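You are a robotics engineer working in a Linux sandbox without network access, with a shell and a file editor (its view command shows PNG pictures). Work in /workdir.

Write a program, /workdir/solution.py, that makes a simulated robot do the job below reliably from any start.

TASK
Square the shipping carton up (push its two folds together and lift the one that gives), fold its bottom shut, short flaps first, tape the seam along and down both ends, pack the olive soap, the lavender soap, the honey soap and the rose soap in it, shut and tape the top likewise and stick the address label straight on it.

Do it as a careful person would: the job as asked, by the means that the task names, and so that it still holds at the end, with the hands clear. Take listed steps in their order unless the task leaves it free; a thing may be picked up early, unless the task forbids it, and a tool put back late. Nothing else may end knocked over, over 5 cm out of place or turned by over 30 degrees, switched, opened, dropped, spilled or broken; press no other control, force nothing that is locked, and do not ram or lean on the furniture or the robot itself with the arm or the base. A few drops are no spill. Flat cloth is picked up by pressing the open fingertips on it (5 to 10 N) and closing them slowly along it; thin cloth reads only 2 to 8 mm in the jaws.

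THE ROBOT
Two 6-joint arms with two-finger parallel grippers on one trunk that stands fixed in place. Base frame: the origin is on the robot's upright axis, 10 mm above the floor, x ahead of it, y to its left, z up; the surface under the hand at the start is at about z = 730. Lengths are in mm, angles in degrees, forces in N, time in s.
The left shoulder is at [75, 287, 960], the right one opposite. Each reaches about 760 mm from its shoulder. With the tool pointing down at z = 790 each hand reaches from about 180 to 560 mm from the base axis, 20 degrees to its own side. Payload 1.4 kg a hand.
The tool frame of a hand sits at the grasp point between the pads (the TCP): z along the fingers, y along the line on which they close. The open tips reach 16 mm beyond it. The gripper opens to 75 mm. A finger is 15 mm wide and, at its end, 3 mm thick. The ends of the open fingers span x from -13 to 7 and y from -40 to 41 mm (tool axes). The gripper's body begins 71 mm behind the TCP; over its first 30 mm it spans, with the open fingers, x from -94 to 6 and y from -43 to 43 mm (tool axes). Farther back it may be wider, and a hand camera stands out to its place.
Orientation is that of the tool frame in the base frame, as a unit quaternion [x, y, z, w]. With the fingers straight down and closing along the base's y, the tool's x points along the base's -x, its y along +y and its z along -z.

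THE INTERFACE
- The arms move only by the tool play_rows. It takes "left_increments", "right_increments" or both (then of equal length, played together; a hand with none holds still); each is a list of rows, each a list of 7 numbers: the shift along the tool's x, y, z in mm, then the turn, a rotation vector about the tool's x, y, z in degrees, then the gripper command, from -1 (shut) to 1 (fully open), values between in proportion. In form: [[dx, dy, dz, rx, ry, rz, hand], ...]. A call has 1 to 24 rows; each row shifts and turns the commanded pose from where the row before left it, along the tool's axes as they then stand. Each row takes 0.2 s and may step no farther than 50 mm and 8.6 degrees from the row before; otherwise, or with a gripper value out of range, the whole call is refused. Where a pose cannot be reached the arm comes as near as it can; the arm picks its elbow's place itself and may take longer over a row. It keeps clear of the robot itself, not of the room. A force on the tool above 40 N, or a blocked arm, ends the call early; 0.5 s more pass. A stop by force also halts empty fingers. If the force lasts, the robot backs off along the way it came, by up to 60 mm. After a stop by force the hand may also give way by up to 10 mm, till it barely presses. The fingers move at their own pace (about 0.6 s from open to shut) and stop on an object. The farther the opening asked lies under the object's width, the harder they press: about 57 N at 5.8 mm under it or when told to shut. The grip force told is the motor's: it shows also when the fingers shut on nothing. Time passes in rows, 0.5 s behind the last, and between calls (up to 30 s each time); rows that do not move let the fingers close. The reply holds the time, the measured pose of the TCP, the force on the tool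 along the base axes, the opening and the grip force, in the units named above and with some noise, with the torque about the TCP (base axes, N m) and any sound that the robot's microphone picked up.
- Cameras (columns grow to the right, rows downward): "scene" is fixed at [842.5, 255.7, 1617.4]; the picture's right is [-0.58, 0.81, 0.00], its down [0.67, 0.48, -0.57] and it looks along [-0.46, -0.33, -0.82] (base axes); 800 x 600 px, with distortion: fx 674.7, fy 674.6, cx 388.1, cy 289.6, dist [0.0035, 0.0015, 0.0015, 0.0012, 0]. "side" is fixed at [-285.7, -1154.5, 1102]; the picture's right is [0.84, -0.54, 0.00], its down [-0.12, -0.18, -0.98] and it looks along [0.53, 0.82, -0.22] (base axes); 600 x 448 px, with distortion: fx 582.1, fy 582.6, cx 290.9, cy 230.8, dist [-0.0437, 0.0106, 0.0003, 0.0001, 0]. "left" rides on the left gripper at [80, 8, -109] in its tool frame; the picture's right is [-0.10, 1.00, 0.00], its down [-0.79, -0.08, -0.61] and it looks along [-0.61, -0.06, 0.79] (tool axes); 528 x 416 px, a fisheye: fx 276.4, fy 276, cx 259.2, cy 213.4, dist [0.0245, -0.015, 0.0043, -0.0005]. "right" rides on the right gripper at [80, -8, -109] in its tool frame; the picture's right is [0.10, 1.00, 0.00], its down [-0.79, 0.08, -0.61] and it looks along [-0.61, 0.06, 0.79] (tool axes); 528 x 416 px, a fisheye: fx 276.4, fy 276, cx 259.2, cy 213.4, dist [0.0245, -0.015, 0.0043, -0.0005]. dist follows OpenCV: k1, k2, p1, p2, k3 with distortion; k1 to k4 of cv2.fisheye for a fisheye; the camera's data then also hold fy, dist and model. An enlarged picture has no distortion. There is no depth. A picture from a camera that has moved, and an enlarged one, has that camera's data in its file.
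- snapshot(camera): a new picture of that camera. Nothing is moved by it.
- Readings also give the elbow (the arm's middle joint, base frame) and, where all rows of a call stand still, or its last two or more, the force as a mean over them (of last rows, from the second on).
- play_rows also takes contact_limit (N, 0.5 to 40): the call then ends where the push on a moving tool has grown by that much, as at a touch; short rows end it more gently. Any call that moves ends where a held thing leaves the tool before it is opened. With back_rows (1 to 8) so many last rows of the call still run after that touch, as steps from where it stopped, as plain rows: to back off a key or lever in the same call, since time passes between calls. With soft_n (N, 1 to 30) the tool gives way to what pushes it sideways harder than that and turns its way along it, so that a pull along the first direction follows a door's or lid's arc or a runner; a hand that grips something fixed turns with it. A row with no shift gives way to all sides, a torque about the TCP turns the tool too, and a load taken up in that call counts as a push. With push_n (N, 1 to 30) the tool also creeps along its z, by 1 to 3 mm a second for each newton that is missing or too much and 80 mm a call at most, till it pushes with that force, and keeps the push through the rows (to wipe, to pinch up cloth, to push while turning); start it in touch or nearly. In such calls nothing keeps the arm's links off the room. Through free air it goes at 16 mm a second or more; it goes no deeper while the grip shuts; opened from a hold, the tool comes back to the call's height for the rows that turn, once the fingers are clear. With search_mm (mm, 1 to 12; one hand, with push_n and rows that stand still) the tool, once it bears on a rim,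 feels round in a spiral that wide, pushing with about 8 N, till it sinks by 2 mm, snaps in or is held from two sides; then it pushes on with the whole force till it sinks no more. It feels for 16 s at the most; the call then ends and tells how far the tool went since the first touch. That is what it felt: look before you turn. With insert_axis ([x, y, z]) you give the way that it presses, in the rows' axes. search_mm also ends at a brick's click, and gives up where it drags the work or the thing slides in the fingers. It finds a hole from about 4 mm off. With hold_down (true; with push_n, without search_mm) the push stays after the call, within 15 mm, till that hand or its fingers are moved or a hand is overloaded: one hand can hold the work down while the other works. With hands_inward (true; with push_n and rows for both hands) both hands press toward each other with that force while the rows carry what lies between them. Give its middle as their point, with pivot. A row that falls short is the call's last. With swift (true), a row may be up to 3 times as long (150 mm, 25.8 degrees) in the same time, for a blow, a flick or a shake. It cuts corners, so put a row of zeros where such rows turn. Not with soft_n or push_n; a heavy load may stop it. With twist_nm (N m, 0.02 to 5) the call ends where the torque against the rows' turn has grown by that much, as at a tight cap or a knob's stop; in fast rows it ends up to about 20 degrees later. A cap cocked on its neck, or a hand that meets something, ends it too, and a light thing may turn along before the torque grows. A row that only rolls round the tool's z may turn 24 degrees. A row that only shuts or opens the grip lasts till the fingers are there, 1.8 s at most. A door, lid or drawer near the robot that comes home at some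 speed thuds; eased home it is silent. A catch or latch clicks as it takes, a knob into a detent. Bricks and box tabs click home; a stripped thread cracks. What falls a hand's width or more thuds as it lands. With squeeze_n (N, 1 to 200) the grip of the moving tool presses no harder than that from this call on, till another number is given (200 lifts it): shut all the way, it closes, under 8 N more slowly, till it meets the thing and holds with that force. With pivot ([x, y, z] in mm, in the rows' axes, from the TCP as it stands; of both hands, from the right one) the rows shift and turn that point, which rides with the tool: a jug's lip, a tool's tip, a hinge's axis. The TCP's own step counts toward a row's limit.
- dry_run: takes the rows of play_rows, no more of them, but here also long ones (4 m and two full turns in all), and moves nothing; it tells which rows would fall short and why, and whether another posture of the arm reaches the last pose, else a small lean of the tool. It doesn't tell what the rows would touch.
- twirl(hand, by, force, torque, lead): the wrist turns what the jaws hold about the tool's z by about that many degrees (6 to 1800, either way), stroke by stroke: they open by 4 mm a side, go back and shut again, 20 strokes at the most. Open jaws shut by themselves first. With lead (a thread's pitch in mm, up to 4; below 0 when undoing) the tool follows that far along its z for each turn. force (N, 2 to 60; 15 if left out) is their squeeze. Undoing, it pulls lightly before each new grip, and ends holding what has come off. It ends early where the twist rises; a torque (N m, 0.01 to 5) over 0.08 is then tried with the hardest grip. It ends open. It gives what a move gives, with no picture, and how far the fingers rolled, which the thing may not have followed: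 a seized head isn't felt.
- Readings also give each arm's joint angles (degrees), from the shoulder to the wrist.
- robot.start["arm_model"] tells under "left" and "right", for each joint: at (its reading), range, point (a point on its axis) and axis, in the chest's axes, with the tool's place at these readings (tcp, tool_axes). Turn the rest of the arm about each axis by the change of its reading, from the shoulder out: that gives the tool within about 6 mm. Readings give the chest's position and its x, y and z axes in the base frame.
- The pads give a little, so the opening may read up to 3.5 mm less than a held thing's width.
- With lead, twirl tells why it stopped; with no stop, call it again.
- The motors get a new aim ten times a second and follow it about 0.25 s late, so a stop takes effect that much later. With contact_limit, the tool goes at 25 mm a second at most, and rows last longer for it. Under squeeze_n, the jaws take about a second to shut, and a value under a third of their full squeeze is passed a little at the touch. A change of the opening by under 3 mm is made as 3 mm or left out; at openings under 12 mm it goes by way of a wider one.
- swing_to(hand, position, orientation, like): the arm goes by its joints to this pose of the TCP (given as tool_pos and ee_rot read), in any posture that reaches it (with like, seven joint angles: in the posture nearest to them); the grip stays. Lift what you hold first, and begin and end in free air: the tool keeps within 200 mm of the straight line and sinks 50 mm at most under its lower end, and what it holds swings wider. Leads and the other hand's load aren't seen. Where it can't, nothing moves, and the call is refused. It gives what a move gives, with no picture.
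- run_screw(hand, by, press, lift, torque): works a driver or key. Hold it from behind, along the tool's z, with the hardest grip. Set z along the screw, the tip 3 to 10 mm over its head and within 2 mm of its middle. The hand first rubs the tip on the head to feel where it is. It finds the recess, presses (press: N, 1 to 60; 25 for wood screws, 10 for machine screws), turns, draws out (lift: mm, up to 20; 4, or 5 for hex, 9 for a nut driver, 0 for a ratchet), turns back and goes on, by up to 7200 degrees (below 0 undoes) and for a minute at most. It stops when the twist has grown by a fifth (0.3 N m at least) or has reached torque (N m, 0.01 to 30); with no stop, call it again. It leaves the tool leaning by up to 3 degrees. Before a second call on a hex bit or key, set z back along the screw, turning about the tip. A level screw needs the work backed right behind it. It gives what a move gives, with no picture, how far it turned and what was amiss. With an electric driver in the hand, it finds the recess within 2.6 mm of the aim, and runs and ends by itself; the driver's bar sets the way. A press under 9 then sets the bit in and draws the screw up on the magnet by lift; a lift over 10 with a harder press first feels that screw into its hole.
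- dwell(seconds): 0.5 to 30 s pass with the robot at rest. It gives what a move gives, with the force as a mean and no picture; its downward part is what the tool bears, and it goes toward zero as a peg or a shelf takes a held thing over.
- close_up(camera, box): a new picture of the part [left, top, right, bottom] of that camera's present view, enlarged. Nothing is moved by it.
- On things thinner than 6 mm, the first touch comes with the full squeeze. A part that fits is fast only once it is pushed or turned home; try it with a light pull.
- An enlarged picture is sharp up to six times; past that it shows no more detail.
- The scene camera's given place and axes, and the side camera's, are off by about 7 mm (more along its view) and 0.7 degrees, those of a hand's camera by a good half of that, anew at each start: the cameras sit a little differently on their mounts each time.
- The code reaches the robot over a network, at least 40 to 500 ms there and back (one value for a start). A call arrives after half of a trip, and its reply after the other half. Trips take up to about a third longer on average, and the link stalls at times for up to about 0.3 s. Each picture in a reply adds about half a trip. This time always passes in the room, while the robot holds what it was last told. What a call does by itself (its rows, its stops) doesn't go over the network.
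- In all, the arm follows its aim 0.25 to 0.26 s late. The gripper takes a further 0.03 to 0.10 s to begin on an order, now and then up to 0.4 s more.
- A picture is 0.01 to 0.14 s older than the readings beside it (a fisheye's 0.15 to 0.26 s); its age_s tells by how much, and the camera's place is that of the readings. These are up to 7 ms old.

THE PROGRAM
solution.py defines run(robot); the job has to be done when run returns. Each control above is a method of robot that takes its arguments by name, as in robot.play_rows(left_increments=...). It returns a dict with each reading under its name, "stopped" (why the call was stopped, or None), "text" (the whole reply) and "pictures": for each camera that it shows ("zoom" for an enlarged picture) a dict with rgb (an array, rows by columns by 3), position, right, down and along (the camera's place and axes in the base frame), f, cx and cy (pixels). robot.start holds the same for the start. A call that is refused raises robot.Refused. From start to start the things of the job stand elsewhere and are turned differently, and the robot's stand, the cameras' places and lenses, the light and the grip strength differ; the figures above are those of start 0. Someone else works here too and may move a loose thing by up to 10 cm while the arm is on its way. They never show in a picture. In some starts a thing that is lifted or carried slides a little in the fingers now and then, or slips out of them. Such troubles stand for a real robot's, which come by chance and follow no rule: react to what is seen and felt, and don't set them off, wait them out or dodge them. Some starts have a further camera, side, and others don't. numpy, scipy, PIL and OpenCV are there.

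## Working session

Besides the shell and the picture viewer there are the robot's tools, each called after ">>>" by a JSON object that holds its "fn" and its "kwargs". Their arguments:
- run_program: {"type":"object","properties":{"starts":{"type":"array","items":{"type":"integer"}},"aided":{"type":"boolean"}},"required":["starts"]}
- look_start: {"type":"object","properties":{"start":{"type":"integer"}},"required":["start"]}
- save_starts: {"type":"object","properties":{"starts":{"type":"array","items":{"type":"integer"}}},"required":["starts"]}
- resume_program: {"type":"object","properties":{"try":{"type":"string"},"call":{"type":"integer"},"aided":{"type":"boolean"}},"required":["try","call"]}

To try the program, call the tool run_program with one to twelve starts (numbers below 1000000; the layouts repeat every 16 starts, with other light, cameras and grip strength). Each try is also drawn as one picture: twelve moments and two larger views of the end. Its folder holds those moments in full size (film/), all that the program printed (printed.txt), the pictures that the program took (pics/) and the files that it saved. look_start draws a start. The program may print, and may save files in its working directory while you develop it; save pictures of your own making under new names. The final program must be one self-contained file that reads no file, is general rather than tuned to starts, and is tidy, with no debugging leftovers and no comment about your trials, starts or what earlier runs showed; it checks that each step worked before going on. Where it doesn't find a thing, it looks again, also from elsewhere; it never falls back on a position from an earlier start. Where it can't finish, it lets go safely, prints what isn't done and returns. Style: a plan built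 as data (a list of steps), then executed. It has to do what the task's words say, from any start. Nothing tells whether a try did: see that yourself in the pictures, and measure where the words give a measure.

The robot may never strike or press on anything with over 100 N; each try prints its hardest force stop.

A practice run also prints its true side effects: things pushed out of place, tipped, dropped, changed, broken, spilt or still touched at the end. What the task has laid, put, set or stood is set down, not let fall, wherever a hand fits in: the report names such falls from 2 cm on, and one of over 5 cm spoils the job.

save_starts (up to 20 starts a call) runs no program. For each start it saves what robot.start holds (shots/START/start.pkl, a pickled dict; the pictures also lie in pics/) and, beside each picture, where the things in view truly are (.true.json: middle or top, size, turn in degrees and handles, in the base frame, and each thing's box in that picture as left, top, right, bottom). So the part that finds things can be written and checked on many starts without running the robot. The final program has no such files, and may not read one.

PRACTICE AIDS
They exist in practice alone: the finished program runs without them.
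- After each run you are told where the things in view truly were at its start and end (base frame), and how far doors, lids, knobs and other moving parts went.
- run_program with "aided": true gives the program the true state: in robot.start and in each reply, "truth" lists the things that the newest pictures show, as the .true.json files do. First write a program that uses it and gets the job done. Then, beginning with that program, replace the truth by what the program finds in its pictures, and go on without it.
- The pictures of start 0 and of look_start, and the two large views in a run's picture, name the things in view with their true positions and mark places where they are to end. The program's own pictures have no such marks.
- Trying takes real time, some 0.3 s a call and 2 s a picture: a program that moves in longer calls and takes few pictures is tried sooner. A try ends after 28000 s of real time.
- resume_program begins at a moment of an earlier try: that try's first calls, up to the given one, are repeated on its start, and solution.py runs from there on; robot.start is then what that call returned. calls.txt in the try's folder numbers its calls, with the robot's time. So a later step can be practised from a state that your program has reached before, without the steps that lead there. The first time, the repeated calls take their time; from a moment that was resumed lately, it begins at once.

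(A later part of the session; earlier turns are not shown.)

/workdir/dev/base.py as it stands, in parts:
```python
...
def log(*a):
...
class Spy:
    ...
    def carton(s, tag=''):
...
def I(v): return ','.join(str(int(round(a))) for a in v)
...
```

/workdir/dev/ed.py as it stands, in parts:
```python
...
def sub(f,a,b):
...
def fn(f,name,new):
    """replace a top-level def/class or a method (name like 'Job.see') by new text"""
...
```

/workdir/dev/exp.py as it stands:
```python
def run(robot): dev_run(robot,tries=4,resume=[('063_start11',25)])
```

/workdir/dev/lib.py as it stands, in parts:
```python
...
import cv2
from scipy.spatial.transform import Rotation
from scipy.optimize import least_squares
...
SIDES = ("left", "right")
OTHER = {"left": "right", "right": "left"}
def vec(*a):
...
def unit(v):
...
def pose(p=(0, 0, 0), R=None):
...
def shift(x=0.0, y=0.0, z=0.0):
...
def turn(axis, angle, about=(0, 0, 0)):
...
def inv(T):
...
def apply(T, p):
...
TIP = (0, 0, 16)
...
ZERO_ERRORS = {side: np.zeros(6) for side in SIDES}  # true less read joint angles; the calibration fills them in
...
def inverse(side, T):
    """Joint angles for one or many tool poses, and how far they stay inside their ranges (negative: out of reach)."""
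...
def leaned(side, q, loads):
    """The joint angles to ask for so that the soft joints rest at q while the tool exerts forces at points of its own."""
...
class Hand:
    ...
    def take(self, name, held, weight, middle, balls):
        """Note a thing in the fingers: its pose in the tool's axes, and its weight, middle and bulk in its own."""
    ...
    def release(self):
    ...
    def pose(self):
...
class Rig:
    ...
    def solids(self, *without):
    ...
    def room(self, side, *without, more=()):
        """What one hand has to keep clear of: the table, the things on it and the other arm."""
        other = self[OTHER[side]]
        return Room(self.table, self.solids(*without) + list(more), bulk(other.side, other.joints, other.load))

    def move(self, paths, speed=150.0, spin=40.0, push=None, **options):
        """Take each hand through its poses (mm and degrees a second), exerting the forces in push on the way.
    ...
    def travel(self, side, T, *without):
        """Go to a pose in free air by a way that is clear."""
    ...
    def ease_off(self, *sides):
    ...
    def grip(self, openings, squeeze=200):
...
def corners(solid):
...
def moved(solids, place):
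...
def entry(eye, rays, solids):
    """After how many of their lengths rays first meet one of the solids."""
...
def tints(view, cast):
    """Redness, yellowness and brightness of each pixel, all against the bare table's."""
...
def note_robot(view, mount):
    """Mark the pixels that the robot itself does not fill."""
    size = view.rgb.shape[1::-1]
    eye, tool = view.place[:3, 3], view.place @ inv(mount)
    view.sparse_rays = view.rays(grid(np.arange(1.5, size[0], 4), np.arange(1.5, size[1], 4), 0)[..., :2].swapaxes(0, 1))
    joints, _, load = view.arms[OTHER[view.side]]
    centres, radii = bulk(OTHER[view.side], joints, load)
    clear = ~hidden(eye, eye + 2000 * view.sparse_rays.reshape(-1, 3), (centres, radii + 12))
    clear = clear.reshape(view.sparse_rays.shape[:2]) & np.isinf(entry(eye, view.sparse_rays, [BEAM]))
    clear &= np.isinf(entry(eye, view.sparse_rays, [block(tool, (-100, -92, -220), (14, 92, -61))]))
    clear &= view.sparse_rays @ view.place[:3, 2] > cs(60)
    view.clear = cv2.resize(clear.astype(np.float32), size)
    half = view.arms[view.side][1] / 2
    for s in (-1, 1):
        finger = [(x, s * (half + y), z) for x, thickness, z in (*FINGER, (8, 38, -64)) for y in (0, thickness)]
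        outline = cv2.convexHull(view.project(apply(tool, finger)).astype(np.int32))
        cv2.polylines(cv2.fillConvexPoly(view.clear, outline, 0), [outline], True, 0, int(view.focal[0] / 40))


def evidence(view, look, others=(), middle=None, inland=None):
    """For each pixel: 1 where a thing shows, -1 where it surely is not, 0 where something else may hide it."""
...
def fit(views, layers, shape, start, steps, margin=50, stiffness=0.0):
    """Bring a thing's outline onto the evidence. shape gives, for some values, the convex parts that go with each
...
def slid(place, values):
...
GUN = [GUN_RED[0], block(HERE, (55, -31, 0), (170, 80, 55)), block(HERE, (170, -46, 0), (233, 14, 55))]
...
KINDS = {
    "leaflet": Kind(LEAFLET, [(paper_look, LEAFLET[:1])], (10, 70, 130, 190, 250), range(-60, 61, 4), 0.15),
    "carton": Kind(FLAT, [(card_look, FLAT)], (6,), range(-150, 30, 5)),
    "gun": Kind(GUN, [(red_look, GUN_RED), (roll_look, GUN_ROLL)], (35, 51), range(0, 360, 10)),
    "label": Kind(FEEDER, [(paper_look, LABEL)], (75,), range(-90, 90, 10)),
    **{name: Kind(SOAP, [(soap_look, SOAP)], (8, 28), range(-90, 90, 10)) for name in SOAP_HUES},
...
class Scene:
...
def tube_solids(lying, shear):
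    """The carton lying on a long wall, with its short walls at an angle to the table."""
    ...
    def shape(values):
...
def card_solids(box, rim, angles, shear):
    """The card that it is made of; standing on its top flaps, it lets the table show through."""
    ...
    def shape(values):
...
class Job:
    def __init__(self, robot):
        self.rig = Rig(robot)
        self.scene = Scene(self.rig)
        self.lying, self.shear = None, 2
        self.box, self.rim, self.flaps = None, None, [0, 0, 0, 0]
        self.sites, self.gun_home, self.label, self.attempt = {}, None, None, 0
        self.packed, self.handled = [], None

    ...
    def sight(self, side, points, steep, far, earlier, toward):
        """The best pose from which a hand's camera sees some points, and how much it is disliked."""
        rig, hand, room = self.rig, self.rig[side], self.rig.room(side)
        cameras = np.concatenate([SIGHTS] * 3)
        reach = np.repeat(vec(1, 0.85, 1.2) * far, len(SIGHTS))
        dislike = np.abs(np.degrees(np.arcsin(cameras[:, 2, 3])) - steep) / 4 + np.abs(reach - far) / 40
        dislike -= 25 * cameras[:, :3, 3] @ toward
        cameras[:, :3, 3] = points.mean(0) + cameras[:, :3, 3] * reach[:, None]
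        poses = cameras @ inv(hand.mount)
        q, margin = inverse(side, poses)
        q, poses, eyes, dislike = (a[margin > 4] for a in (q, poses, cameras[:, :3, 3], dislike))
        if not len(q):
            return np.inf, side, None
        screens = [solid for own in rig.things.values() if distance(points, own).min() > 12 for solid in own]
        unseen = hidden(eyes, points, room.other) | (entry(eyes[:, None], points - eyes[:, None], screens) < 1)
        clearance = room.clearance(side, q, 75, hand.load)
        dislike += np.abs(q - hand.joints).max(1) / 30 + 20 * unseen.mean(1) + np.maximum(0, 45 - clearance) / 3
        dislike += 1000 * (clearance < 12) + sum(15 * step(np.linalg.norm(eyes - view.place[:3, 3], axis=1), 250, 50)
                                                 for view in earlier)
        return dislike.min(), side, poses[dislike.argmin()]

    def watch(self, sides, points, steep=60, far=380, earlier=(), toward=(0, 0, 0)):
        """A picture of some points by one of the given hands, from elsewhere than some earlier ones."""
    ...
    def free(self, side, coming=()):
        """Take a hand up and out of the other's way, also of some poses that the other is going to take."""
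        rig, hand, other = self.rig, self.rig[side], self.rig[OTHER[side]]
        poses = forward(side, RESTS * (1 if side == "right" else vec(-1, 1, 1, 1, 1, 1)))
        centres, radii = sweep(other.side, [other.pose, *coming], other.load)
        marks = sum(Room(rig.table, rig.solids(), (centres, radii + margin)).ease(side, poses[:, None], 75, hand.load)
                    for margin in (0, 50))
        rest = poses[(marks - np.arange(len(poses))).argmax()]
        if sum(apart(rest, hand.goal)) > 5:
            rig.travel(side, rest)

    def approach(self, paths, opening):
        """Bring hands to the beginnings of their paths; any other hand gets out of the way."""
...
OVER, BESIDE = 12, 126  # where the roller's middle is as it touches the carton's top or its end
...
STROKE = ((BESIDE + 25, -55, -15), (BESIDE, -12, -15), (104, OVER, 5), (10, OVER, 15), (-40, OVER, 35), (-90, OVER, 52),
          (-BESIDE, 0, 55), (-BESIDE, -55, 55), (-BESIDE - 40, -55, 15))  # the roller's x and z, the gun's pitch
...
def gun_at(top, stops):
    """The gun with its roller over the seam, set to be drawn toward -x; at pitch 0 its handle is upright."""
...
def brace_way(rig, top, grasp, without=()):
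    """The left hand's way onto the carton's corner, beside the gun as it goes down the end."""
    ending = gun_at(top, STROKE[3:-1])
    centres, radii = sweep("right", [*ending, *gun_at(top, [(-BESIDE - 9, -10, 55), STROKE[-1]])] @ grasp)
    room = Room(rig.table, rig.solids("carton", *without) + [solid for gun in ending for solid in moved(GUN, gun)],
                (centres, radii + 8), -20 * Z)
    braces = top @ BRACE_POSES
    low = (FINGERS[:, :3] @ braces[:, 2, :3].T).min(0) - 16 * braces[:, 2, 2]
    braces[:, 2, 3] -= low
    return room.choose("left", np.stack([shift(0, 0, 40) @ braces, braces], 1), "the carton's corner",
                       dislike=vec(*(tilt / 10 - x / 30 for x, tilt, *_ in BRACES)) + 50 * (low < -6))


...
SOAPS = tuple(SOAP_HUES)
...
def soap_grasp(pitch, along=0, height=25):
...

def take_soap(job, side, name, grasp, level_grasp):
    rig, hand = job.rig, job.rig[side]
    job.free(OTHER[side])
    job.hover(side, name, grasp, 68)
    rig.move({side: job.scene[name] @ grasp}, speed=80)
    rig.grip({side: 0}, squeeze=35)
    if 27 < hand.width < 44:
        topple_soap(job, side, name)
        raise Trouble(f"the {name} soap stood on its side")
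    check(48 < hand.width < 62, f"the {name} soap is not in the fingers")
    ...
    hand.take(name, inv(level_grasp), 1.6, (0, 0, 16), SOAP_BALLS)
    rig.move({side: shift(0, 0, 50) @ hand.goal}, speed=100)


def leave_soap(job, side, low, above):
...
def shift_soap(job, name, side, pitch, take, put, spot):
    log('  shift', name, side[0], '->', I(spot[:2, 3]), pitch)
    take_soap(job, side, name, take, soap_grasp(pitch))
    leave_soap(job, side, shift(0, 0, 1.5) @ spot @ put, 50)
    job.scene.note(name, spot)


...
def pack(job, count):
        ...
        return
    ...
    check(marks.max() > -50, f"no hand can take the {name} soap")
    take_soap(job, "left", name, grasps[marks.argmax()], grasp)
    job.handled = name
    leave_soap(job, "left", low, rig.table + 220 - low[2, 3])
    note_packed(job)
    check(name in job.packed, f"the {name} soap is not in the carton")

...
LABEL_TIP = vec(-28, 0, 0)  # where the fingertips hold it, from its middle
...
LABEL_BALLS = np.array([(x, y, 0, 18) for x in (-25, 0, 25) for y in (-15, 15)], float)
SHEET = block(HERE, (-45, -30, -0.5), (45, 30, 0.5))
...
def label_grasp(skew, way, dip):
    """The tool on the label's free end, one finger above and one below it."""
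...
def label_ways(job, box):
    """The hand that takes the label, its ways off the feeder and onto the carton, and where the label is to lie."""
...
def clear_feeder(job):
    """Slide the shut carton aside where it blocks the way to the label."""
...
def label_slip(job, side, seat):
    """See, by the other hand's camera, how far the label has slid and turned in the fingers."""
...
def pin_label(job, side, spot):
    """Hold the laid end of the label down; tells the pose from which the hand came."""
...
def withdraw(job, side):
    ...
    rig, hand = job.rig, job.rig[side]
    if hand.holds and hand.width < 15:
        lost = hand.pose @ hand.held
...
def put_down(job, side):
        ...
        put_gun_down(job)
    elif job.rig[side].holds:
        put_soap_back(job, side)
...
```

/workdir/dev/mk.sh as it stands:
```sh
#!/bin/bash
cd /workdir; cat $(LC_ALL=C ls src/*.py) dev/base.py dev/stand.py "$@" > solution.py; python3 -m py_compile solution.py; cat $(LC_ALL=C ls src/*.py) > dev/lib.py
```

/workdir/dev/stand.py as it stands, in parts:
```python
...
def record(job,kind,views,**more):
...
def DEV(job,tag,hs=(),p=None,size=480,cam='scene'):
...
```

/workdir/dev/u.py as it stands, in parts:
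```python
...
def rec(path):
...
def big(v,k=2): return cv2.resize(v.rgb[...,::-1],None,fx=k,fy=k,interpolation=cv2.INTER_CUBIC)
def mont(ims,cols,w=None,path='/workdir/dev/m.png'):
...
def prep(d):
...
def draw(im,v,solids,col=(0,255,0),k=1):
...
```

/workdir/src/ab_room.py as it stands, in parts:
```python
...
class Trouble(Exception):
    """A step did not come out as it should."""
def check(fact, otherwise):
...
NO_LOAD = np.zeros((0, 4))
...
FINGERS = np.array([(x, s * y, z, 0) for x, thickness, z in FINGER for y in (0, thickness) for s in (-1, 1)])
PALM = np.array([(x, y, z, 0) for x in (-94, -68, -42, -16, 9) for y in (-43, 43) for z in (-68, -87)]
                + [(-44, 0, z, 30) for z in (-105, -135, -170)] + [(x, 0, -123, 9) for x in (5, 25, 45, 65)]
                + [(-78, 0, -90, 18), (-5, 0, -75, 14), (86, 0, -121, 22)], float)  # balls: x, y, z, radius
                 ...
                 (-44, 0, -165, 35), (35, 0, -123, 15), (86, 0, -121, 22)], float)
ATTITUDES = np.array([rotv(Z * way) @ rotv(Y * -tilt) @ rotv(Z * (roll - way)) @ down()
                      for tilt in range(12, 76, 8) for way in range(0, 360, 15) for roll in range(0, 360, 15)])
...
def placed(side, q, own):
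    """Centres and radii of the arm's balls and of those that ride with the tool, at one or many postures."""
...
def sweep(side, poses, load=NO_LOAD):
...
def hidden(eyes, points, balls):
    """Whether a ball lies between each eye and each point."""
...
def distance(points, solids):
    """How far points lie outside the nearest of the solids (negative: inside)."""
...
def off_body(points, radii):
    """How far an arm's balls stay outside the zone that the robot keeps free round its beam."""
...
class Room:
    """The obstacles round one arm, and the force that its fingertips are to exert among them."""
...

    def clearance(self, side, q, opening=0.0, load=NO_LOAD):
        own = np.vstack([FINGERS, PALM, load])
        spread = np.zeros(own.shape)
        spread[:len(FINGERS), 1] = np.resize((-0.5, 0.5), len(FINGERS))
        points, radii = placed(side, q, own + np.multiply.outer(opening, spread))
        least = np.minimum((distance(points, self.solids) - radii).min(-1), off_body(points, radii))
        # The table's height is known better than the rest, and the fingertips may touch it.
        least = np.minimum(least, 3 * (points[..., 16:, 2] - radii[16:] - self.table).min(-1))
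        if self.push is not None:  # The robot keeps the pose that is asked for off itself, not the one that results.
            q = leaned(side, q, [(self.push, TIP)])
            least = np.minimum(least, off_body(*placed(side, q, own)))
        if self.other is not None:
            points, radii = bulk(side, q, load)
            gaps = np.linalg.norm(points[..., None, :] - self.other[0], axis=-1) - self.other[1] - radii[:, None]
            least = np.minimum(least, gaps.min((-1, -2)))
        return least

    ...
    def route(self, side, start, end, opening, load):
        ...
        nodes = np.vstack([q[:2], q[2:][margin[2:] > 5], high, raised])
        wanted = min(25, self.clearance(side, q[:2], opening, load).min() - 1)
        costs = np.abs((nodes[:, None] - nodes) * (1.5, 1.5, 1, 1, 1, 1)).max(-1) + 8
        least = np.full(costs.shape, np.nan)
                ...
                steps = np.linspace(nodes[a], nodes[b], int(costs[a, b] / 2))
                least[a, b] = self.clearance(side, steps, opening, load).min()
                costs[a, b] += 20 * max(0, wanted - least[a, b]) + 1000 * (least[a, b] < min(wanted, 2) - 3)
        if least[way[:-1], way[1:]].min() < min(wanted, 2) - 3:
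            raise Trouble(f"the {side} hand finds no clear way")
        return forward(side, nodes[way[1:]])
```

```bash
cd /workdir && cp -r src old/src_068 && python3 - <<'E'
import sys,re; sys.path.insert(0,'dev')
from ed import *
s=open('src/ab_room.py').read()
a=s.index('ARM = ['); b=s.index('ATTITUDES')
s=s[:a]+'''JAW = ((0, 2, 10, 9), (-8, 3, -10, 15), (-6, 8, -34, 16), (-34, 6, -29, 15), (-8, 15, -56, 19), (-46, 14, -54, 19), (-82, 18, -57, 16))
JAWS = np.array([vec(*ball) * (1, s, 1, 1) for ball in JAW for s in (-1, 1)])
FIST = np.array([(-22, 0, -78, 36), (-66, 0, -78, 36), (-44, 0, -125, 33), (-44, 0, -170, 30), (10, 0, -123, 14),
                 (36, 0, -123, 13), (60, 0, -123, 13), (86, 0, -121, 20)], float)
ARM = [(1, (0, 0, 90, 40)), (1, (0, 0, 180, 42)), (2, (0, 0, 0, 57)), (2, (-53, 40, 31, 46)), (2, (-53, -40, 31, 46)),
       (2, (-60, 0, 95, 35)), (2, (-64, 0, 135, 35)), (2, (-64, 0, 172, 35)), (2, (-61, 0, 215, 44)), (3, (-2, 0, 3, 48)),
       (3, (-5, 0, 27, 43)), (3, (-68, 0, 58, 34)), (3, (-72, 0, 82, 31)), (4, (0, 0, 12, 30))]  # joint, ball
'''+s[b:]
open('src/ab_room.py','w').write(s)
fn('ab_room','bulk','''def opened(fingers, opening, *rest):
    """A hand's balls with its fingers at one or many openings."""
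    own = np.vstack([fingers, *rest])
    spread = np.zeros(own.shape)
    spread[:len(fingers), 1] = np.resize((-0.5, 0.5), len(fingers))
    return own + np.multiply.outer(opening, spread)


def bulk(side, q, opening, load):
    return placed(side, q, opened(JAWS, opening, FIST, load))
''')
fn('ab_room','sweep','''def sweep(side, poses, opening, load=NO_LOAD, margin=0):
    """An arm's balls at some poses: their centres where they truly are and where the robot reckons, and their radii."""
    q = inverse(side, np.array(poses))[0]
    centres, radii = bulk(side, [q, q - ZERO_ERRORS[side]], opening, load)
    return centres.reshape(2, -1, 3), np.tile(radii + margin, len(q))
''')
fn('ab_room','Room.clearance','''    def clearance(self, side, q, opening=0.0, load=NO_LOAD):
        own = opened(FINGERS, opening, PALM, load)
        points, radii = placed(side, q, own)
        least = (distance(points, self.solids) - radii).min(-1)
        # The table's height is known better than the rest, and the fingertips may touch it.
        least = np.minimum(least, 3 * (points[..., 16:, 2] - radii[16:] - self.table).min(-1))
        # The robot keeps the posture that is asked for off itself, not the one that results.
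        asked = (q if self.push is None else leaned(side, q, [(self.push, TIP)])) - ZERO_ERRORS[side]
        least = np.minimum(least, off_body(*placed(side, asked, own)))
        if self.other is not None:
            for posture, others in zip((q, asked), self.other[0]):
                points, radii = bulk(side, posture, opening, load)
                gaps = (cdist(points.reshape(-1, 3), others) - self.other[1]).min(1)
                least = np.minimum(least, (gaps.reshape(points.shape[:-1]) - radii).min(-1))
        return least
''')
sub('a_kin','from scipy.spatial.transform','from scipy.spatial.distance import cdist\nfrom scipy.spatial.transform')
fn('ab_room','hidden','''def hidden(eyes, points, centres, radii):
    """Whether a ball lies between each eye and each point."""
    line = points - eyes[..., None, :]
    off = centres - eyes[..., None, :]
    length = (line**2).sum(-1)[..., None]
    both = line @ np.swapaxes(off, -1, -2)
    s = np.clip(both / length, 0, 1)
    return ((off**2).sum(-1)[..., None, :] - 2 * s * both + s * s * length < radii**2).any(-1)
''')
sub('ab_room','''        wanted = min(25, self.clearance(side, q[:2], opening, load).min() - 1)
''','''        at_ends = self.clearance(side, q[:2], opening, load) - 1
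        needed = min(*at_ends, 2) - 3
''')
sub('ab_room','''                least[a, b] = self.clearance(side, steps, opening, load).min()
                costs[a, b] += 20 * max(0, wanted - least[a, b]) + 1000 * (least[a, b] < min(wanted, 2) - 3)
        if least[way[:-1], way[1:]].min() < min(wanted, 2) - 3:
            raise Trouble(f"the {side} hand finds no clear way")
''','''                clearance = self.clearance(side, steps, opening, load)
                wanted = (at_ends + 0.7 * np.abs(steps[:, None] - q[:2]).max(-1)).min(1, initial=25)
                least[a, b] = clearance.min()
                costs[a, b] += 20 * (wanted - clearance).max(initial=0) + 1000 * (least[a, b] < needed)
        check(least[way[:-1], way[1:]].min() >= needed, f"no way is clear for the {side} hand")
''')
sub('b_rig','bulk(other.side, other.joints, other.load))','sweep(other.side, [other.pose], other.width, other.load))')
sub('d_see','''    joints, _, load = view.arms[OTHER[view.side]]
    centres, radii = bulk(OTHER[view.side], joints, load)
    clear = ~hidden(eye, eye + 2000 * view.sparse_rays.reshape(-1, 3), (centres, radii + 12))''','''    joints, width, load = view.arms[OTHER[view.side]]
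    centres, radii = bulk(OTHER[view.side], joints + ZERO_ERRORS[OTHER[view.side]], width, load)
    clear = ~hidden(eye, eye + 2000 * view.sparse_rays.reshape(-1, 3), centres, radii + 12)''')
sub('e_job','hidden(eyes, points, room.other) | (entry(eyes[:, None], points - eyes[:, None], screens) < 1)','hidden(eyes, points, room.other[0][0], room.other[1] + 10)\n        unseen |= entry(eyes[:, None], points - eyes[:, None], screens) < 1')
sub('e_job','''        centres, radii = sweep(other.side, [other.pose, *coming], other.load)
''','''        centres, radii = sweep(other.side, [other.pose, *coming], 75, other.load)
''')
sub('g_tape','''    centres, radii = sweep("right", [*ending, *gun_at(top, [(-BESIDE - 9, -10, 55), STROKE[-1]])] @ grasp)
    room = Room(rig.table, rig.solids("carton", *without) + [solid for gun in ending for solid in moved(GUN, gun)],
                (centres, radii + 8), -20 * Z)''','''    taping = sweep("right", [*ending, *gun_at(top, [(-BESIDE - 9, -10, 55), STROKE[-1]])] @ grasp, 22, margin=8)
    guns = [solid for gun in ending for solid in moved(GUN, gun)]
    room = Room(rig.table, rig.solids("carton", *without) + guns, taping, -20 * Z)''')
E
grep -n "\.free(" src/*.py | cut -c1-150; grep -v SHORT runs/068_start73/log.txt | sed -n '/^#11/,$p' | head -24 | cut -c1-150;  grep "site" runs/068_start73/log.txt runs/068_start69/log.txt
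```

```text
src/e_job.py:76:                self.free(side, paths[other])
src/eb_square.py:136:    job.free("left", bend)
src/eb_square.py:142:    job.free("right")
src/f_flaps.py:164:    job.free("left")
src/f_flaps.py:192:        job.free("right")
src/f_flaps.py:203:    job.free("right")
src/g_tape.py:187:    job.free("left")
src/i_soap.py:50:    job.free(OTHER[side])
#11 [194] 332s tape the bottom
  [198] gun r d 0,-3,0 q 84/0
  dock -60,-90,30 3 22
  [201] gun r d 1,3,0 q 62/5
  [207] gun r d -1,-2,0 q 80/2
  [211] gun r d 1,0,0 q 86/1
  [215] held 0,9,10 q 71/0
  [222] held -1,11,9 q 72/0
  [224] heard: rip, rip
   roller -4,1,2 at 126,-12,-15
   roller 2,9,6 at 110,10,0
  [227] heard: rip, rip, rip
   roller 6,0,-3 at 10,12,15
  [234] heard: rip, rip, rip
  [235] heard: rip
   roller 3,-1,-2 at -102,12,53
TROUBLE [242] an arm cannot follow its way @tape>draw>move
  [253] heard: snap
  [256] held 0,10,10 q 70/0
  [262] gun r d 1,0,0 q 86/1
  [267] carton r 480,-128,-60 d 1,1,-2 a 92,90,92,90 true 90,90,90,90 sh 87/88 q 88/2
  [270] gun r d -2,1,-1 q 95/1
  [273] gun r d 1,0,0 q 86/1
  [277] held -15,14,8 q 74/0
runs/068_start73/log.txt:  site shut 470,-120 -52 d 2
runs/068_start73/log.txt:  site turn 455,-115 -78 d 1
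runs/068_start73/log.txt:  site pack 470,0 -130 d 3
runs/068_start73/log.txt:  site square 455,0 -104 d 7
runs/068_start69/log.txt:  site shut 420,-220 -64 d 7
runs/068_start69/log.txt:  site turn 410,-215 -86 d 1
runs/068_start69/log.txt:  site pack 440,-40 -130 d 5
runs/068_start69/log.txt:  site square 425,-140 -96 d 9
```

```bash
cd /workdir && python3 - <<'E'
import sys,re; sys.path.insert(0,'dev')
from ed import *
sub('i_soap','''def take_soap(job, side, name, grasp, level_grasp):
    rig, hand = job.rig, job.rig[side]
    job.free(OTHER[side])
''','''def carry_soap(job, side, name, grasp, level_grasp, low, above):
    rig, hand = job.rig, job.rig[side]
    job.free(OTHER[side], [job.scene[name] @ grasp, low, shift(0, 0, above) @ low])
''')
sub('i_soap','''    rig.move({side: shift(0, 0, 50) @ hand.goal}, speed=100)
''','''    rig.move({side: shift(0, 0, 50) @ hand.goal}, speed=100)
    leave_soap(job, side, low, above)
''')
sub('i_soap','''    take_soap(job, side, name, take, soap_grasp(pitch))
    leave_soap(job, side, shift(0, 0, 1.5) @ spot @ put, 50)
''','''    carry_soap(job, side, name, take, soap_grasp(pitch), shift(0, 0, 1.5) @ spot @ put, 50)
''')
sub('i_soap','''    take_soap(job, "left", name, grasps[marks.argmax()], grasp)
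    job.handled = name
    leave_soap(job, "left", low, rig.table + 220 - low[2, 3])
''','''    job.handled = name
    carry_soap(job, "left", name, grasps[marks.argmax()], grasp, low, rig.table + 220 - low[2, 3])
''')
E
cat src/j_label.py; grep -v "row 1 (row" runs/068_start76/log.txt | sed -n '/^#25/,$p' | head -12 | cut -c1-150
```

```text
# ---------------------------------------------------------------- the label

LABEL_TIP = vec(-28, 0, 0)  # where the fingertips hold it, from its middle
PINCHES = np.array(list(product(range(-45, 46, 15), (1, -1), (5, 15, 25, 35))))  # skew, way, dip
LABEL_BALLS = np.array([(x, y, 0, 18) for x in (-25, 0, 25) for y in (-15, 15)], float)
SHEET = block(HERE, (-45, -30, -0.5), (45, 30, 0.5))
DABBING = ON_TOP[::3]
DABS = [(x, y * (-1)**k) for k, x in enumerate((36, 12, -12, -36)) for y in (-20, 0, 20)]
LABEL_SPOTS = np.array([turn(Z, way) @ shift(x, y) for way, x, y in product((0, 180), (-25, 0), (-38, 38))])


def label_grasp(skew, way, dip):
    """The tool on the label's free end, one finger above and one below it."""
    return touching(LABEL_TIP, rotv(Z * skew) @ axes(X * cs(dip) - Z * sn(dip), way * Z))


def peel_ways(feeder):
    """For each pinch, the way to the label's free end and off the feeder with it."""
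    stops = feeder @ np.array([shift(x, 0, 75 + z) for x, z in ((-50, 0), (0, 0), (-80, 8), (-90, 50))])
    return np.array([stops @ label_grasp(*pinch) for pinch in PINCHES])


def lay_ways(top):
    """For each pinch and spot, the way that lays the label on the carton, its far end first, and leaves it."""
    stops = top @ LABEL_SPOTS[:, None] @ [shift(x, 0, z) for x, z in ((14, 80), (14, 42), (4, 24), (0, 4), (-30, 8), (-45, 50))]
    return np.array([stops @ label_grasp(skew, way, 32) for skew, way, _ in PINCHES])


def label_ways(job, box):
    """The hand that takes the label, its ways off the feeder and onto the carton, and where the label is to lie."""
    rig, top = job.rig, box @ shift(0, 0, job.rim + 4)
    peels, lays = peel_ways(job.scene["label"]), lay_ways(top)
    room = Room(rig.table, rig.solids("label", "carton") + carton_solids(box, job.rim, job.flaps))
    marks = np.array([np.minimum(room.ease(side, peels, 30)[:, None], Room(rig.table, rig.solids("carton"))
                                 .ease(side, np.concatenate(lays), 12).reshape(lays.shape[:2])) for side in SIDES])
    check(marks.max() > 8, "no hand has a clear way to the label")
    dislike = np.abs(PINCHES) @ (0.1, 0, 0.1)
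    side, k, spot = np.unravel_index(np.where(marks < 8, -999, marks - dislike[:, None]).argmax(), marks.shape)
    if box is job.box: log('  label', SIDES[side], PINCHES[k], spot, round(marks[side, k, spot]))
    return SIDES[side], peels[k], lays[k, spot], top @ LABEL_SPOTS[spot]


def clear_feeder(job):
    """Slide the shut carton aside where it blocks the way to the label."""
    rig, middle = job.rig, (0, 0, 60)
    job.see("label")
    with suppress(Trouble):
        label_ways(job, job.box)
        return
    boxes = sites(rig, range(340, 501, 20), range(-380, 121, 25), range(-100, -49, 10))
    feeder = [block(job.scene["label"], (-300, -60, 0), (0, 60, 75))]
    dislike = (wanting(np.min([space(rig, [blend(job.box, box, s) for box in boxes], BOX_BODY) for s in (0.5, 1)], axis=0), 12, 40)
               + wanting(job.scene.inland(carried(boxes, BOX_BODY)).min(1), 0, 30)
               + 2 * wanting(distance(carried(boxes, BOX_BODY), feeder).min(1), -30, 50)
               + np.linalg.norm((boxes - job.box)[:, :2] * (100, 100, 0, 1), axis=(1, 2)) / 40)

    def rehearse(box):
        label_ways(job, box)
        clasp_ways(rig, *shove_way(job.box, box, middle))

    site = first_workable(boxes, dislike, rehearse, "label the carton")
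    clasp(job, *shove_way(job.box, site, middle))
    job.box = site
    job.see_carton()


def label_slip(job, side, seat):
    """See, by the other hand's camera, how far the label has slid and turned in the fingers."""
    flat, across = job.rig[side].pose @ seat, unit(np.cross(Z, seat[2, :3]))
    droop = 4 - math.degrees(math.asin(seat[2, 2]))

    def sheet(values):
        return apply(flat @ turn(across, values[3], LABEL_TIP) @ slid(pose(LABEL_TIP), values), corners(SHEET) - LABEL_TIP)

    view = job.watch([OTHER[side]], sheet((30, 0, 0, droop)), 66, 280, toward=0.5 * flat[:3, 0])
    values, shown, amiss = fit([view], [[evidence(view, paper_look)]], lambda v: [[sheet(v)]], (0, 0, 0, droop), (3, 3, 4, 5),
                               stiffness=vec(3, 3, 20, 1))
    record(job, 'seat', [view], flat=flat, across=across, got=values); log('  label slip', I(values), round(droop), round(shown, 2), round(amiss, 2))
    check(shown > 0.25 and amiss < 0.15, "the label is not in the fingers")
    return slid(pose(LABEL_TIP), values) @ pose(-LABEL_TIP)


def dab_ways(spot, places):
    """A fingertip's poses over the label and at some places on it, for many attitudes of the hand."""
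    return spot @ np.array([shift(*places[0], 50)] + [shift(x, y) for x, y in places]) @ DABBING[:, None]


def pin_label(job, side, spot):
    """Hold the laid end of the label down; tells the pose from which the hand came."""
    rig = job.rig
    over, on = rig.room(side, "carton").choose(side, dab_ways(spot, [(28, 0)]), "the label", dislike=30 * DABBING[:, 2, 2])
    rig.grip({side: 0})
    rig.travel(side, over)
    rig.move({side: on}, speed=40)
    rig.move({side: on}, push={side: (-4 * Z, TIP)})
    return over


def stick_label(job):
    """Peel the label off the feeder, lay it on the carton and draw the fingers out from under it."""
    if job.label is not None:
        return
    rig = job.rig
    clear_feeder(job)
    side, peel, lay, spot = label_ways(job, job.box)
    hand, other = rig[side], OTHER[side]
    job.approach({side: peel}, 30)
    rig.move({side: peel[1]}, speed=50)
    rig.grip({side: 0})
    DEV(job, 'shut', [side], peel[1][:3, 3], 260)
    rig.move({side: peel[2:]}, speed=40)
    lay = spot @ inv(label_slip(job, side, inv(peel[1]) @ job.scene["label"] @ shift(0, 0, 75))) @ inv(spot) @ lay
    hand.take(None, inv(label_grasp(0, 1, 0)), 0, (0, 0, 0), LABEL_BALLS)
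    rig.travel(side, lay[0])
    hand.release()
    rig.move({side: lay[1:4]}, speed=40)
    job.label, away = spot, {side: lay[5]}
    with suppress(Trouble):
        away[other] = pin_label(job, other, spot)
    DEV(job, 'laid', (), spot[:3, 3], 260)
    rig.grip({side: 12})
    rig.move({side: lay[4]}, speed=30)
    rig.ease_off(*SIDES)
    rig.move(away, speed=60)


def see_label(job):
    """Find the label on the carton."""
    view = job.watch(SIDES, apply(job.label, corners(SHEET)), 70, 280)
    job.label, shown, _ = settle([view], [([evidence(view, paper_look)], [SHEET])], job.label)
    record(job, 'stuck', [view]); log('  stuck', rel(job.box, job.label), round(shown, 2))
    check(shown > 0.6, "the label is not on the carton")


def smooth_label(job):
    rig = job.rig
    see_label(job)
    ways = dab_ways(job.label, DABS)
    side, k = job.either_hand(ways[:, (0, 1, -1)], "the label", 0, 30 * DABBING[:, 2, 2])
    job.approach({side: ways[k]}, 0)
    rig.move({side: [shift(0, 0, up) @ T for T in ways[k, 1:] for up in (10, 0, 0, 0, 0, 10)]}, speed=120,
             push={side: (np.outer((0, 0, 4, 4, 0, 0) * len(DABS), -Z), TIP)})
    rig.move({side: shift(0, 0, 50) @ ways[k, -1]})
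    see_label(job)
    check(abs(wrap(heading((inv(job.box) @ job.label)[:, 0]), 180)) < 8, "the label is not straight")
#25 [726] 1223s stick the label on
  [729] label l d 0,1,0 q 92/1
  label left [-30  -1  15] 0 23
  label left [-30  -1  15] 0 23
[734] shut |l 667,31,821 e-1,-3,4 0d F-3,1,1 M-2,9,2 w0.3
  label slip 1,5,0,22 19 0.53 0.0
  [741] left SHORT: row 11 (row 11: other arm; short by 15.0 mm and 2.0 degrees)
TROUBLE [747] an arm cannot follow its way @stick_label>travel>swing>move
  [769] carton l 465,-162,-54 d 2,-1,0 a 90,84,90,84 true 90,90,90,90 sh 90/90 q 81/11
  [772] carton r 466,-161,-55 d 0,1,-1 a 90,84,90,82 true 90,90,90,90 sh 90/90 q 86/7
  [775] label l d -129,77,-63 q 5/1
  [778] label l d 158,-140,-80 q 26/0
```

```bash
cd /workdir && python3 - <<'E'
import sys,re; sys.path.insert(0,'dev')
from ed import *
fn('j_label','label_slip','''def label_slip(job, side, seat):
    """See, by the other hand's camera, how far the label has slid and turned in the fingers."""
    flat, across = job.rig[side].pose @ seat, unit(np.cross(Z, seat[2, :3]))
    droop, views = 4 - math.degrees(math.asin(seat[2, 2])), []

    def sheet(values):
        return apply(flat @ turn(across, values[3], LABEL_TIP) @ slid(pose(LABEL_TIP), values), corners(SHEET) - LABEL_TIP)

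    for _ in range(3):
        view = job.watch([OTHER[side]], sheet((30, 0, 0, droop)), 66, 280, views, 0.5 * flat[:3, 0])
        views.append(view)
        values, shown, amiss = fit([view], [[evidence(view, paper_look)]], lambda v: [[sheet(v)]], (0, 0, 0, droop),
                                   (3, 3, 4, 5), stiffness=vec(3, 3, 20, 1))
        record(job, 'seat', [view], flat=flat, across=across, got=values)
        log('  label slip', I(values), round(droop), round(shown, 2), round(amiss, 2))
        if shown > 0.25 and amiss < 0.15:
            return slid(pose(LABEL_TIP), values) @ pose(-LABEL_TIP)
    job.rig[side].release()
    raise Trouble("the label is not in the fingers")
''')
fn('j_label','stick_label','''def peel_label(job):
    """Draw the label off the feeder; tells the hand, the label's pose in it, and its way and spot on the carton."""
    rig = job.rig
    clear_feeder(job)
    side, peel, lay, spot = label_ways(job, job.box)
    job.approach({side: peel}, 30)
    rig.move({side: peel[1]}, speed=50)
    rig.grip({side: 0})
    DEV(job, 'shut', [side], peel[1][:3, 3], 260)
    rig.move({side: peel[2:]}, speed=40)
    rig[side].take("label", inv(label_grasp(0, 1, 0)), 0, (0, 0, 0), LABEL_BALLS)
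    return side, inv(peel[1]) @ job.scene["label"] @ shift(0, 0, 75), inv(spot) @ lay, inv(job.box) @ spot


def stick_label(job):
    """Lay the label on the carton and draw the fingers out from under it."""
    rig = job.rig
    if job.label is not None:
        return
    if not any(rig[side].holds for side in SIDES):
        job.peeled = peel_label(job)
    side, seat, lay, spot = job.peeled
    spot, other = job.box @ spot, OTHER[side]
    lay = spot @ inv(label_slip(job, side, seat)) @ lay
    job.free(other, lay)
    rig.travel(side, lay[0])
    rig.move({side: lay[1:4]}, speed=40)
    rig[side].release()
    job.label, away = spot, {side: lay[5]}
    with suppress(Trouble):
        away[other] = pin_label(job, other, spot)
    DEV(job, 'laid', (), spot[:3, 3], 260)
    rig.grip({side: 12})
    rig.move({side: lay[4]}, speed=30)
    rig.ease_off(*SIDES)
    rig.move(away, speed=60)
''')
sub('e_job','''        self.sites, self.gun_home, self.label, self.attempt = {}, None, None, 0
        self.packed, self.handled = [], None''','''        self.sites, self.gun_home, self.attempt = {}, None, 0
        self.packed, self.handled = [], None
        self.peeled, self.label = None, None''')
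sub('z_plan','if hand.holds and hand.width < 15:','if hand.holds in ("gun", *SOAPS) and hand.width < 15:')
sub('z_plan','elif job.rig[side].holds:','elif job.rig[side].holds in SOAPS:')
E
grep -v "row 1 (row" runs/068_start68/log.txt | sed -n '/^#3/,/^#6/p;/^#11/,$p' | grep -v "roller\|held" | head -36 | cut -c1-150;  grep -v "row 1 (row" runs/068_start64/log.txt | sed -n '/^#3/,/^#6/p;/^#12/,/^#15/p;/^#19/,$p' | cut -c1-150
```

```text
#3 [77] 161s look at the flat carton
  [80] carton r 357,-92,-92 d -2,1,-1 a 2 true [2.0] q 71/3
#4 [81] 168s slide the flat carton within reach
  [93] carton r 368,-85,-84 d -9,-28,-22 a 2 true [2.0] q 82/1
  [97] carton l 368,-90,-83 d 5,-2,0 a 2 true [2.0] q 83/2
  [109] carton r 379,-87,-78 d -2,-19,-15 a 2 true [2.0] q 81/1
  [121] carton r 382,-85,-72 d -2,-15,-9 a 2 true [2.0] q 67/1
  [133] carton r 387,-80,-70 d -4,-8,-6 a 2 true [2.0] q 81/1
#5 [134] 284s square the carton up
[152] pressed |r 409,-130,928 e-1,0,0 0d F4,0,0 M3,1,6 w74.8
[156] bent |r 378,-51,891 e-3,0,2 1d F0,0,1 M1,3,2 w74.8
  [163] carton l 392,-99,-72 d 20,-2,-2 a 100 true [2.0] q 68/29
  [166] carton l 383,-110,-69 d 8,-13,3 a 106 true [2.0] q 67/29
  [169] carton l 382,-109,-69 d -1,0,0 a 106 true [2.0] q 63/32
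TROUBLE [169] the carton is not to be made out @square_up
  [176] carton r 394,-98,-72 d -7,15,-3 a 2 true [2.0] q 68/1
  [188] carton r 392,-80,-68 d -1,-4,-4 a 2 true [2.0] q 83/1
[206] pressed |r 409,-140,927 e1,-8,1 2d F2,-3,14 M-50,-16,-4 w75.1
[210] bent |r 374,-54,886 e-2,1,0 0d F-2,-1,7 M-24,-6,-3 w74.8
  [217] carton l 392,-77,-70 d -3,2,-2 a 91 true [87.9] q 88/2
#6 [218] 455s stand the carton bottom up
#11 [304] 641s tape the bottom
  [308] gun r d -1,-1,0 q 94/2
  dock -30,0,20 1 23
  [311] gun r d 2,1,1 q 40/12
TROUBLE [311] the gun is no longer under the hand @tape>take_gun>slide_gun>grip_gun>hover
  [320] carton r 440,-157,-54 d -3,1,0 a 90,72,90,76 true 89,52,89,53 sh 87/88 q 69/3
  [323] gun r d 1,1,0 q 94/2
  dock -30,0,20 1 23
  [326] gun r d 0,0,1 q 45/3
  [332] gun r d 3,-1,0 q 57/2
  [336] gun r d 0,-1,0 q 78/1
  [349] heard: rip
  [352] heard: rip, rip, rip
  [358] heard: rip
  [359] heard: rip, rip, rip
#3 [77] 129s look at the flat carton
  [80] carton r 337,-182,-45 d -2,1,-1 a 2 true [2.0] q 94/2
#4 [81] 135s slide the flat carton within reach
  [93] carton r 400,-136,-75 d -6,-13,-1 a 2 true [2.0] q 80/1
#5 [94] 161s square the carton up
[112] pressed |r 418,-190,919 e-2,-2,1 1d F3,0,1 M6,2,4 w74.7
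[116] bent |r 392,-110,881 e-5,-3,2 1d F-1,-1,0 M0,3,-2 w74.7
  [123] carton l 402,-153,-78 d 17,-3,-3 a 95 true [2.0] q 69/26
  [126] carton l 390,-156,-72 d 0,-12,6 a 101 true [2.0] q 67/29
  [129] carton l 405,-151,-76 d 0,16,-4 a 96 true [2.0] q 62/31
TROUBLE [129] the carton is not to be made out @square_up
  [136] carton r 412,-197,-80 d 46,-5,-5 a 80 true [2.0] q 57/23
  [139] carton l 404,-146,-76 d -52,0,5 a 2 true [2.0] q 81/1
  [142] carton r 403,-145,-76 d 0,0,0 a 2 true [2.0] q 83/1
[160] pressed |r 415,-207,919 e-7,-9,3 2d F2,-3,10 M-35,-12,-3 w74.7
[164] bent |r 394,-116,880 e-6,0,3 1d F0,1,3 M-4,3,0 w74.4
  [171] carton l 404,-140,-76 d -5,2,0 a 87 true [84.7] q 85/2
#6 [172] 291s stand the carton bottom up
#12 [321] 562s roll the carton onto its side
[327] clasp |l 364,-68,858 e0,14,-21 6d F-4,15,1 M-2,-4,2 w0.0 |r 375,-317,857 e12,-13,-5 4d F1,-13,0 M3,-5,-13 w0.0
  [334] carton r 419,-189,-83 d -2,-6,3 a 90,90,90,90 true 90,90,90,90 sh 87/88 q 87/1
[340] clasp |l 450,-76,913 e0,-7,21 7d F-2,1,8 M-9,7,4 w0.0 |r 464,-293,913 e0,3,18 5d F-4,-4,10 M3,-3,2 w0.0
  [347] carton r 445,-183,-84 d -3,10,-1 a 90,90,90,90 true ?,90,90,90 sh 90/88 q 86/2
  orange 82,80,81
  orange -1,0,0
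  orange 0,0,0
TROUBLE [350] the carton has not rolled @roll_box
  [359] carton r 443,-181,-80 d -2,-2,4 a 92,90,92,90 true 90,90,90,90 sh 90/88 q 84/2
[366] clasp |l 464,-51,883 e-3,9,-10 4d F-5,12,0 M-4,-2,5 w0.0 |r 499,-298,880 e8,-17,-15 6d F-2,-9,-1 M-14,0,-5 w0.0
  [373] carton r 459,-186,-81 d 8,-2,0 a 92,90,92,90 true ?,90,90,? sh 90/88 q 81/2
  orange 0
  orange 64,64,65
  orange 2,1,0
#13 [378] 670s stand the carton on its bottom
[385] pinched |r 444,-175,944 e2,0,3 1d F-2,-1,1 M-5,-10,-6 w2.7
  [393] carton r 392,-186,-79 d -11,4,1 a 0,0,0,0 true 0,-0,1,5 sh 90/88 q 84/6
  orange -2,-2,-1
  orange 7,-1,-1
  orange 79,80,77
#14 [397] 700s bring the carton near the soaps
[403] towed |r 311,-44,922 e1,2,0 1d F-2,-3,-2 M10,6,4 w2.7
  [411] carton r 364,-98,-138 d -1,-2,0 a 0,0,0,0 true 0,-0,1,3 sh 90/88 q 80/4
#15 [412] 728s pack soap 1 of 4
#19 [610] 1030s bring the carton back before the hands
[616] towed |r 376,-210,898 e-4,-3,-3 2d F1,0,-4 M-12,2,-22 w2.7
  [625] carton r 437,-159,-51 d -2,-2,1 a 0,0,0,0 true 0,-0,1,3 sh 90/88 q 66/15
  [628] carton r 438,-160,-53 d 1,1,-1 a 0,0,0,0 true 0,-0,1,3 sh 90/88 q 67/14
  [631] carton r 439,-160,-53 d 0,0,0 a 0,0,0,0 true 0,-0,1,3 sh 90/88 q 68/11
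#20 [632] 1065s fold the first short top flap
  [636] stopped (right hand): the arm was blocked (hand on something outside)
[636] short |r 514,-254,917 e46,-48,90 31d F0,-9,30 M20,15,0 w0.0
  [642] carton r 458,-173,-44 d 23,7,9 a 90,0,0,0 true -4,-0,1,3 sh 90/88 q 55/16
  [646] carton r 427,-138,-50 d -47,4,-7 a -2,0,0,0 true -4,-0,1,3 sh 90/88 q 56/16
  [649] carton r 426,-137,-50 d -1,0,0 a -2,0,0,0 true -4,-0,1,3 sh 90/88 q 58/15
TROUBLE [649] a short flap has not taken its fold @fold_short
  [656] carton r 427,-133,-52 d -3,3,-2 a -2,4,0,2 true -4,-0,1,3 sh 90/88 q 54/8
  [659] carton l 427,-134,-51 d 1,0,0 a 0,6,4,2 true -4,-0,1,3 sh 90/88 q 64/11
TROUBLE [664] the flap is not in the fingers @fold_short>tow_box>pinch_flap
  [673] carton r 426,-133,-52 d -1,0,0 a -2,2,0,4 true -4,-0,1,5 sh 90/88 q 54/8
  [676] carton l 428,-133,-52 d 1,1,-1 a 0,6,4,2 true -4,-0,1,5 sh 90/88 q 64/11
TROUBLE [681] the flap is not in the fingers @fold_short>tow_box>pinch_flap
  [690] carton r 427,-134,-51 d 0,-2,2 a 0,4,0,4 true -4,-0,1,5 sh 90/88 q 54/8
  [693] carton l 427,-133,-52 d 0,1,-1 a -2,4,2,4 true -4,-0,1,5 sh 90/88 q 63/11
TROUBLE [698] the flap is not in the fingers @fold_short>tow_box>pinch_flap
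GAVE UP
```

```bash
cd /workdir && dev/mk.sh dev/exp.py; sed -n '/^def prep/,$p' dev/u.py | cut -c1-220; cat > dev/v.py <<'E'
"""v.py run n n n... : draw carton records"""
from u import *
ims=[]; run=None
for a in sys.argv[1:]:
    if 'start' in a: run=a; continue
    d=rec(glob.glob(f'/workdir/runs/{run}/rec_{int(a):04d}*')[0]); v=prep(d)[-1]; im=big(v,1); st=d['state']
    if d['kind']=='carton':
        g=d['got']; draw(im,v,tube_solids(*g) if len(g)==2 else card_solids(g[0],st['rim'],g[1],g[2]))
    elif d['kind'] in KINDS: draw(im,v,moved(KINDS[d['kind']].solids,d['place']))
    ims.append(im)
    if os.environ.get('EV'):
        v.tints=tints(v,st['scene']['casts'][v.side]); e=evidence(v,globals()[os.environ['EV']]); ims.append(cv2.cvtColor((127+127*e).astype(np.uint8),cv2.COLOR_GRAY2BGR))
mont(ims,min(len(ims),int(os.environ.get('C',3))),int(os.environ.get('W',500)))
E
cd dev; EV=card_look C=2 python3 v.py 068_start64 631 659
```

```text
def prep(d):
    V=d['views']
    for k,v in enumerate(V):
        if not hasattr(v,'arms'):
            v.arms={h:(d['hands'][h]['joints'],d['hands'][h]['width'],NO_LOAD) for h in SIDES}
            if d['kind']=='survey': v.arms={w.side:(inverse(w.side,w.read)[0],75,NO_LOAD) for w in V[k//2*2:k//2*2+2]}
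        note_robot(v,d['hands'][v.side]['mount']@d['hands'][v.side]['mount_error'])
    return V
def truths(d,T=None):
    T=T or d['allT']; o={}
    for n,t in T.items():
        k={'front wall':'carton','red tape gun':'gun','address label':'label','carton leaflet':'leaflet'}.get(n,n.split()[0] if n.endswith('soap') and 'goal' not in n else None)
        if k: o[k]=pose((*(t['handles'][0] if k=='gun' else t['centre'])[:2],d['table']),rotv(Z*(t['yaw']+90*(k in('label','leaflet')))))
    return o
def I(v): return ','.join(str(int(round(a))) for a in v)
def draw(im,v,solids,col=(0,255,0),k=1):
    for s in solids:
        c=corners(s)
        for f in ((0,1,3,2),(4,5,7,6),(0,1,5,4),(2,3,7,6)): wire(im,v,c[list(f)],col,k)
import lib; lib.log_fit=lib.log=lambda *a:None
```

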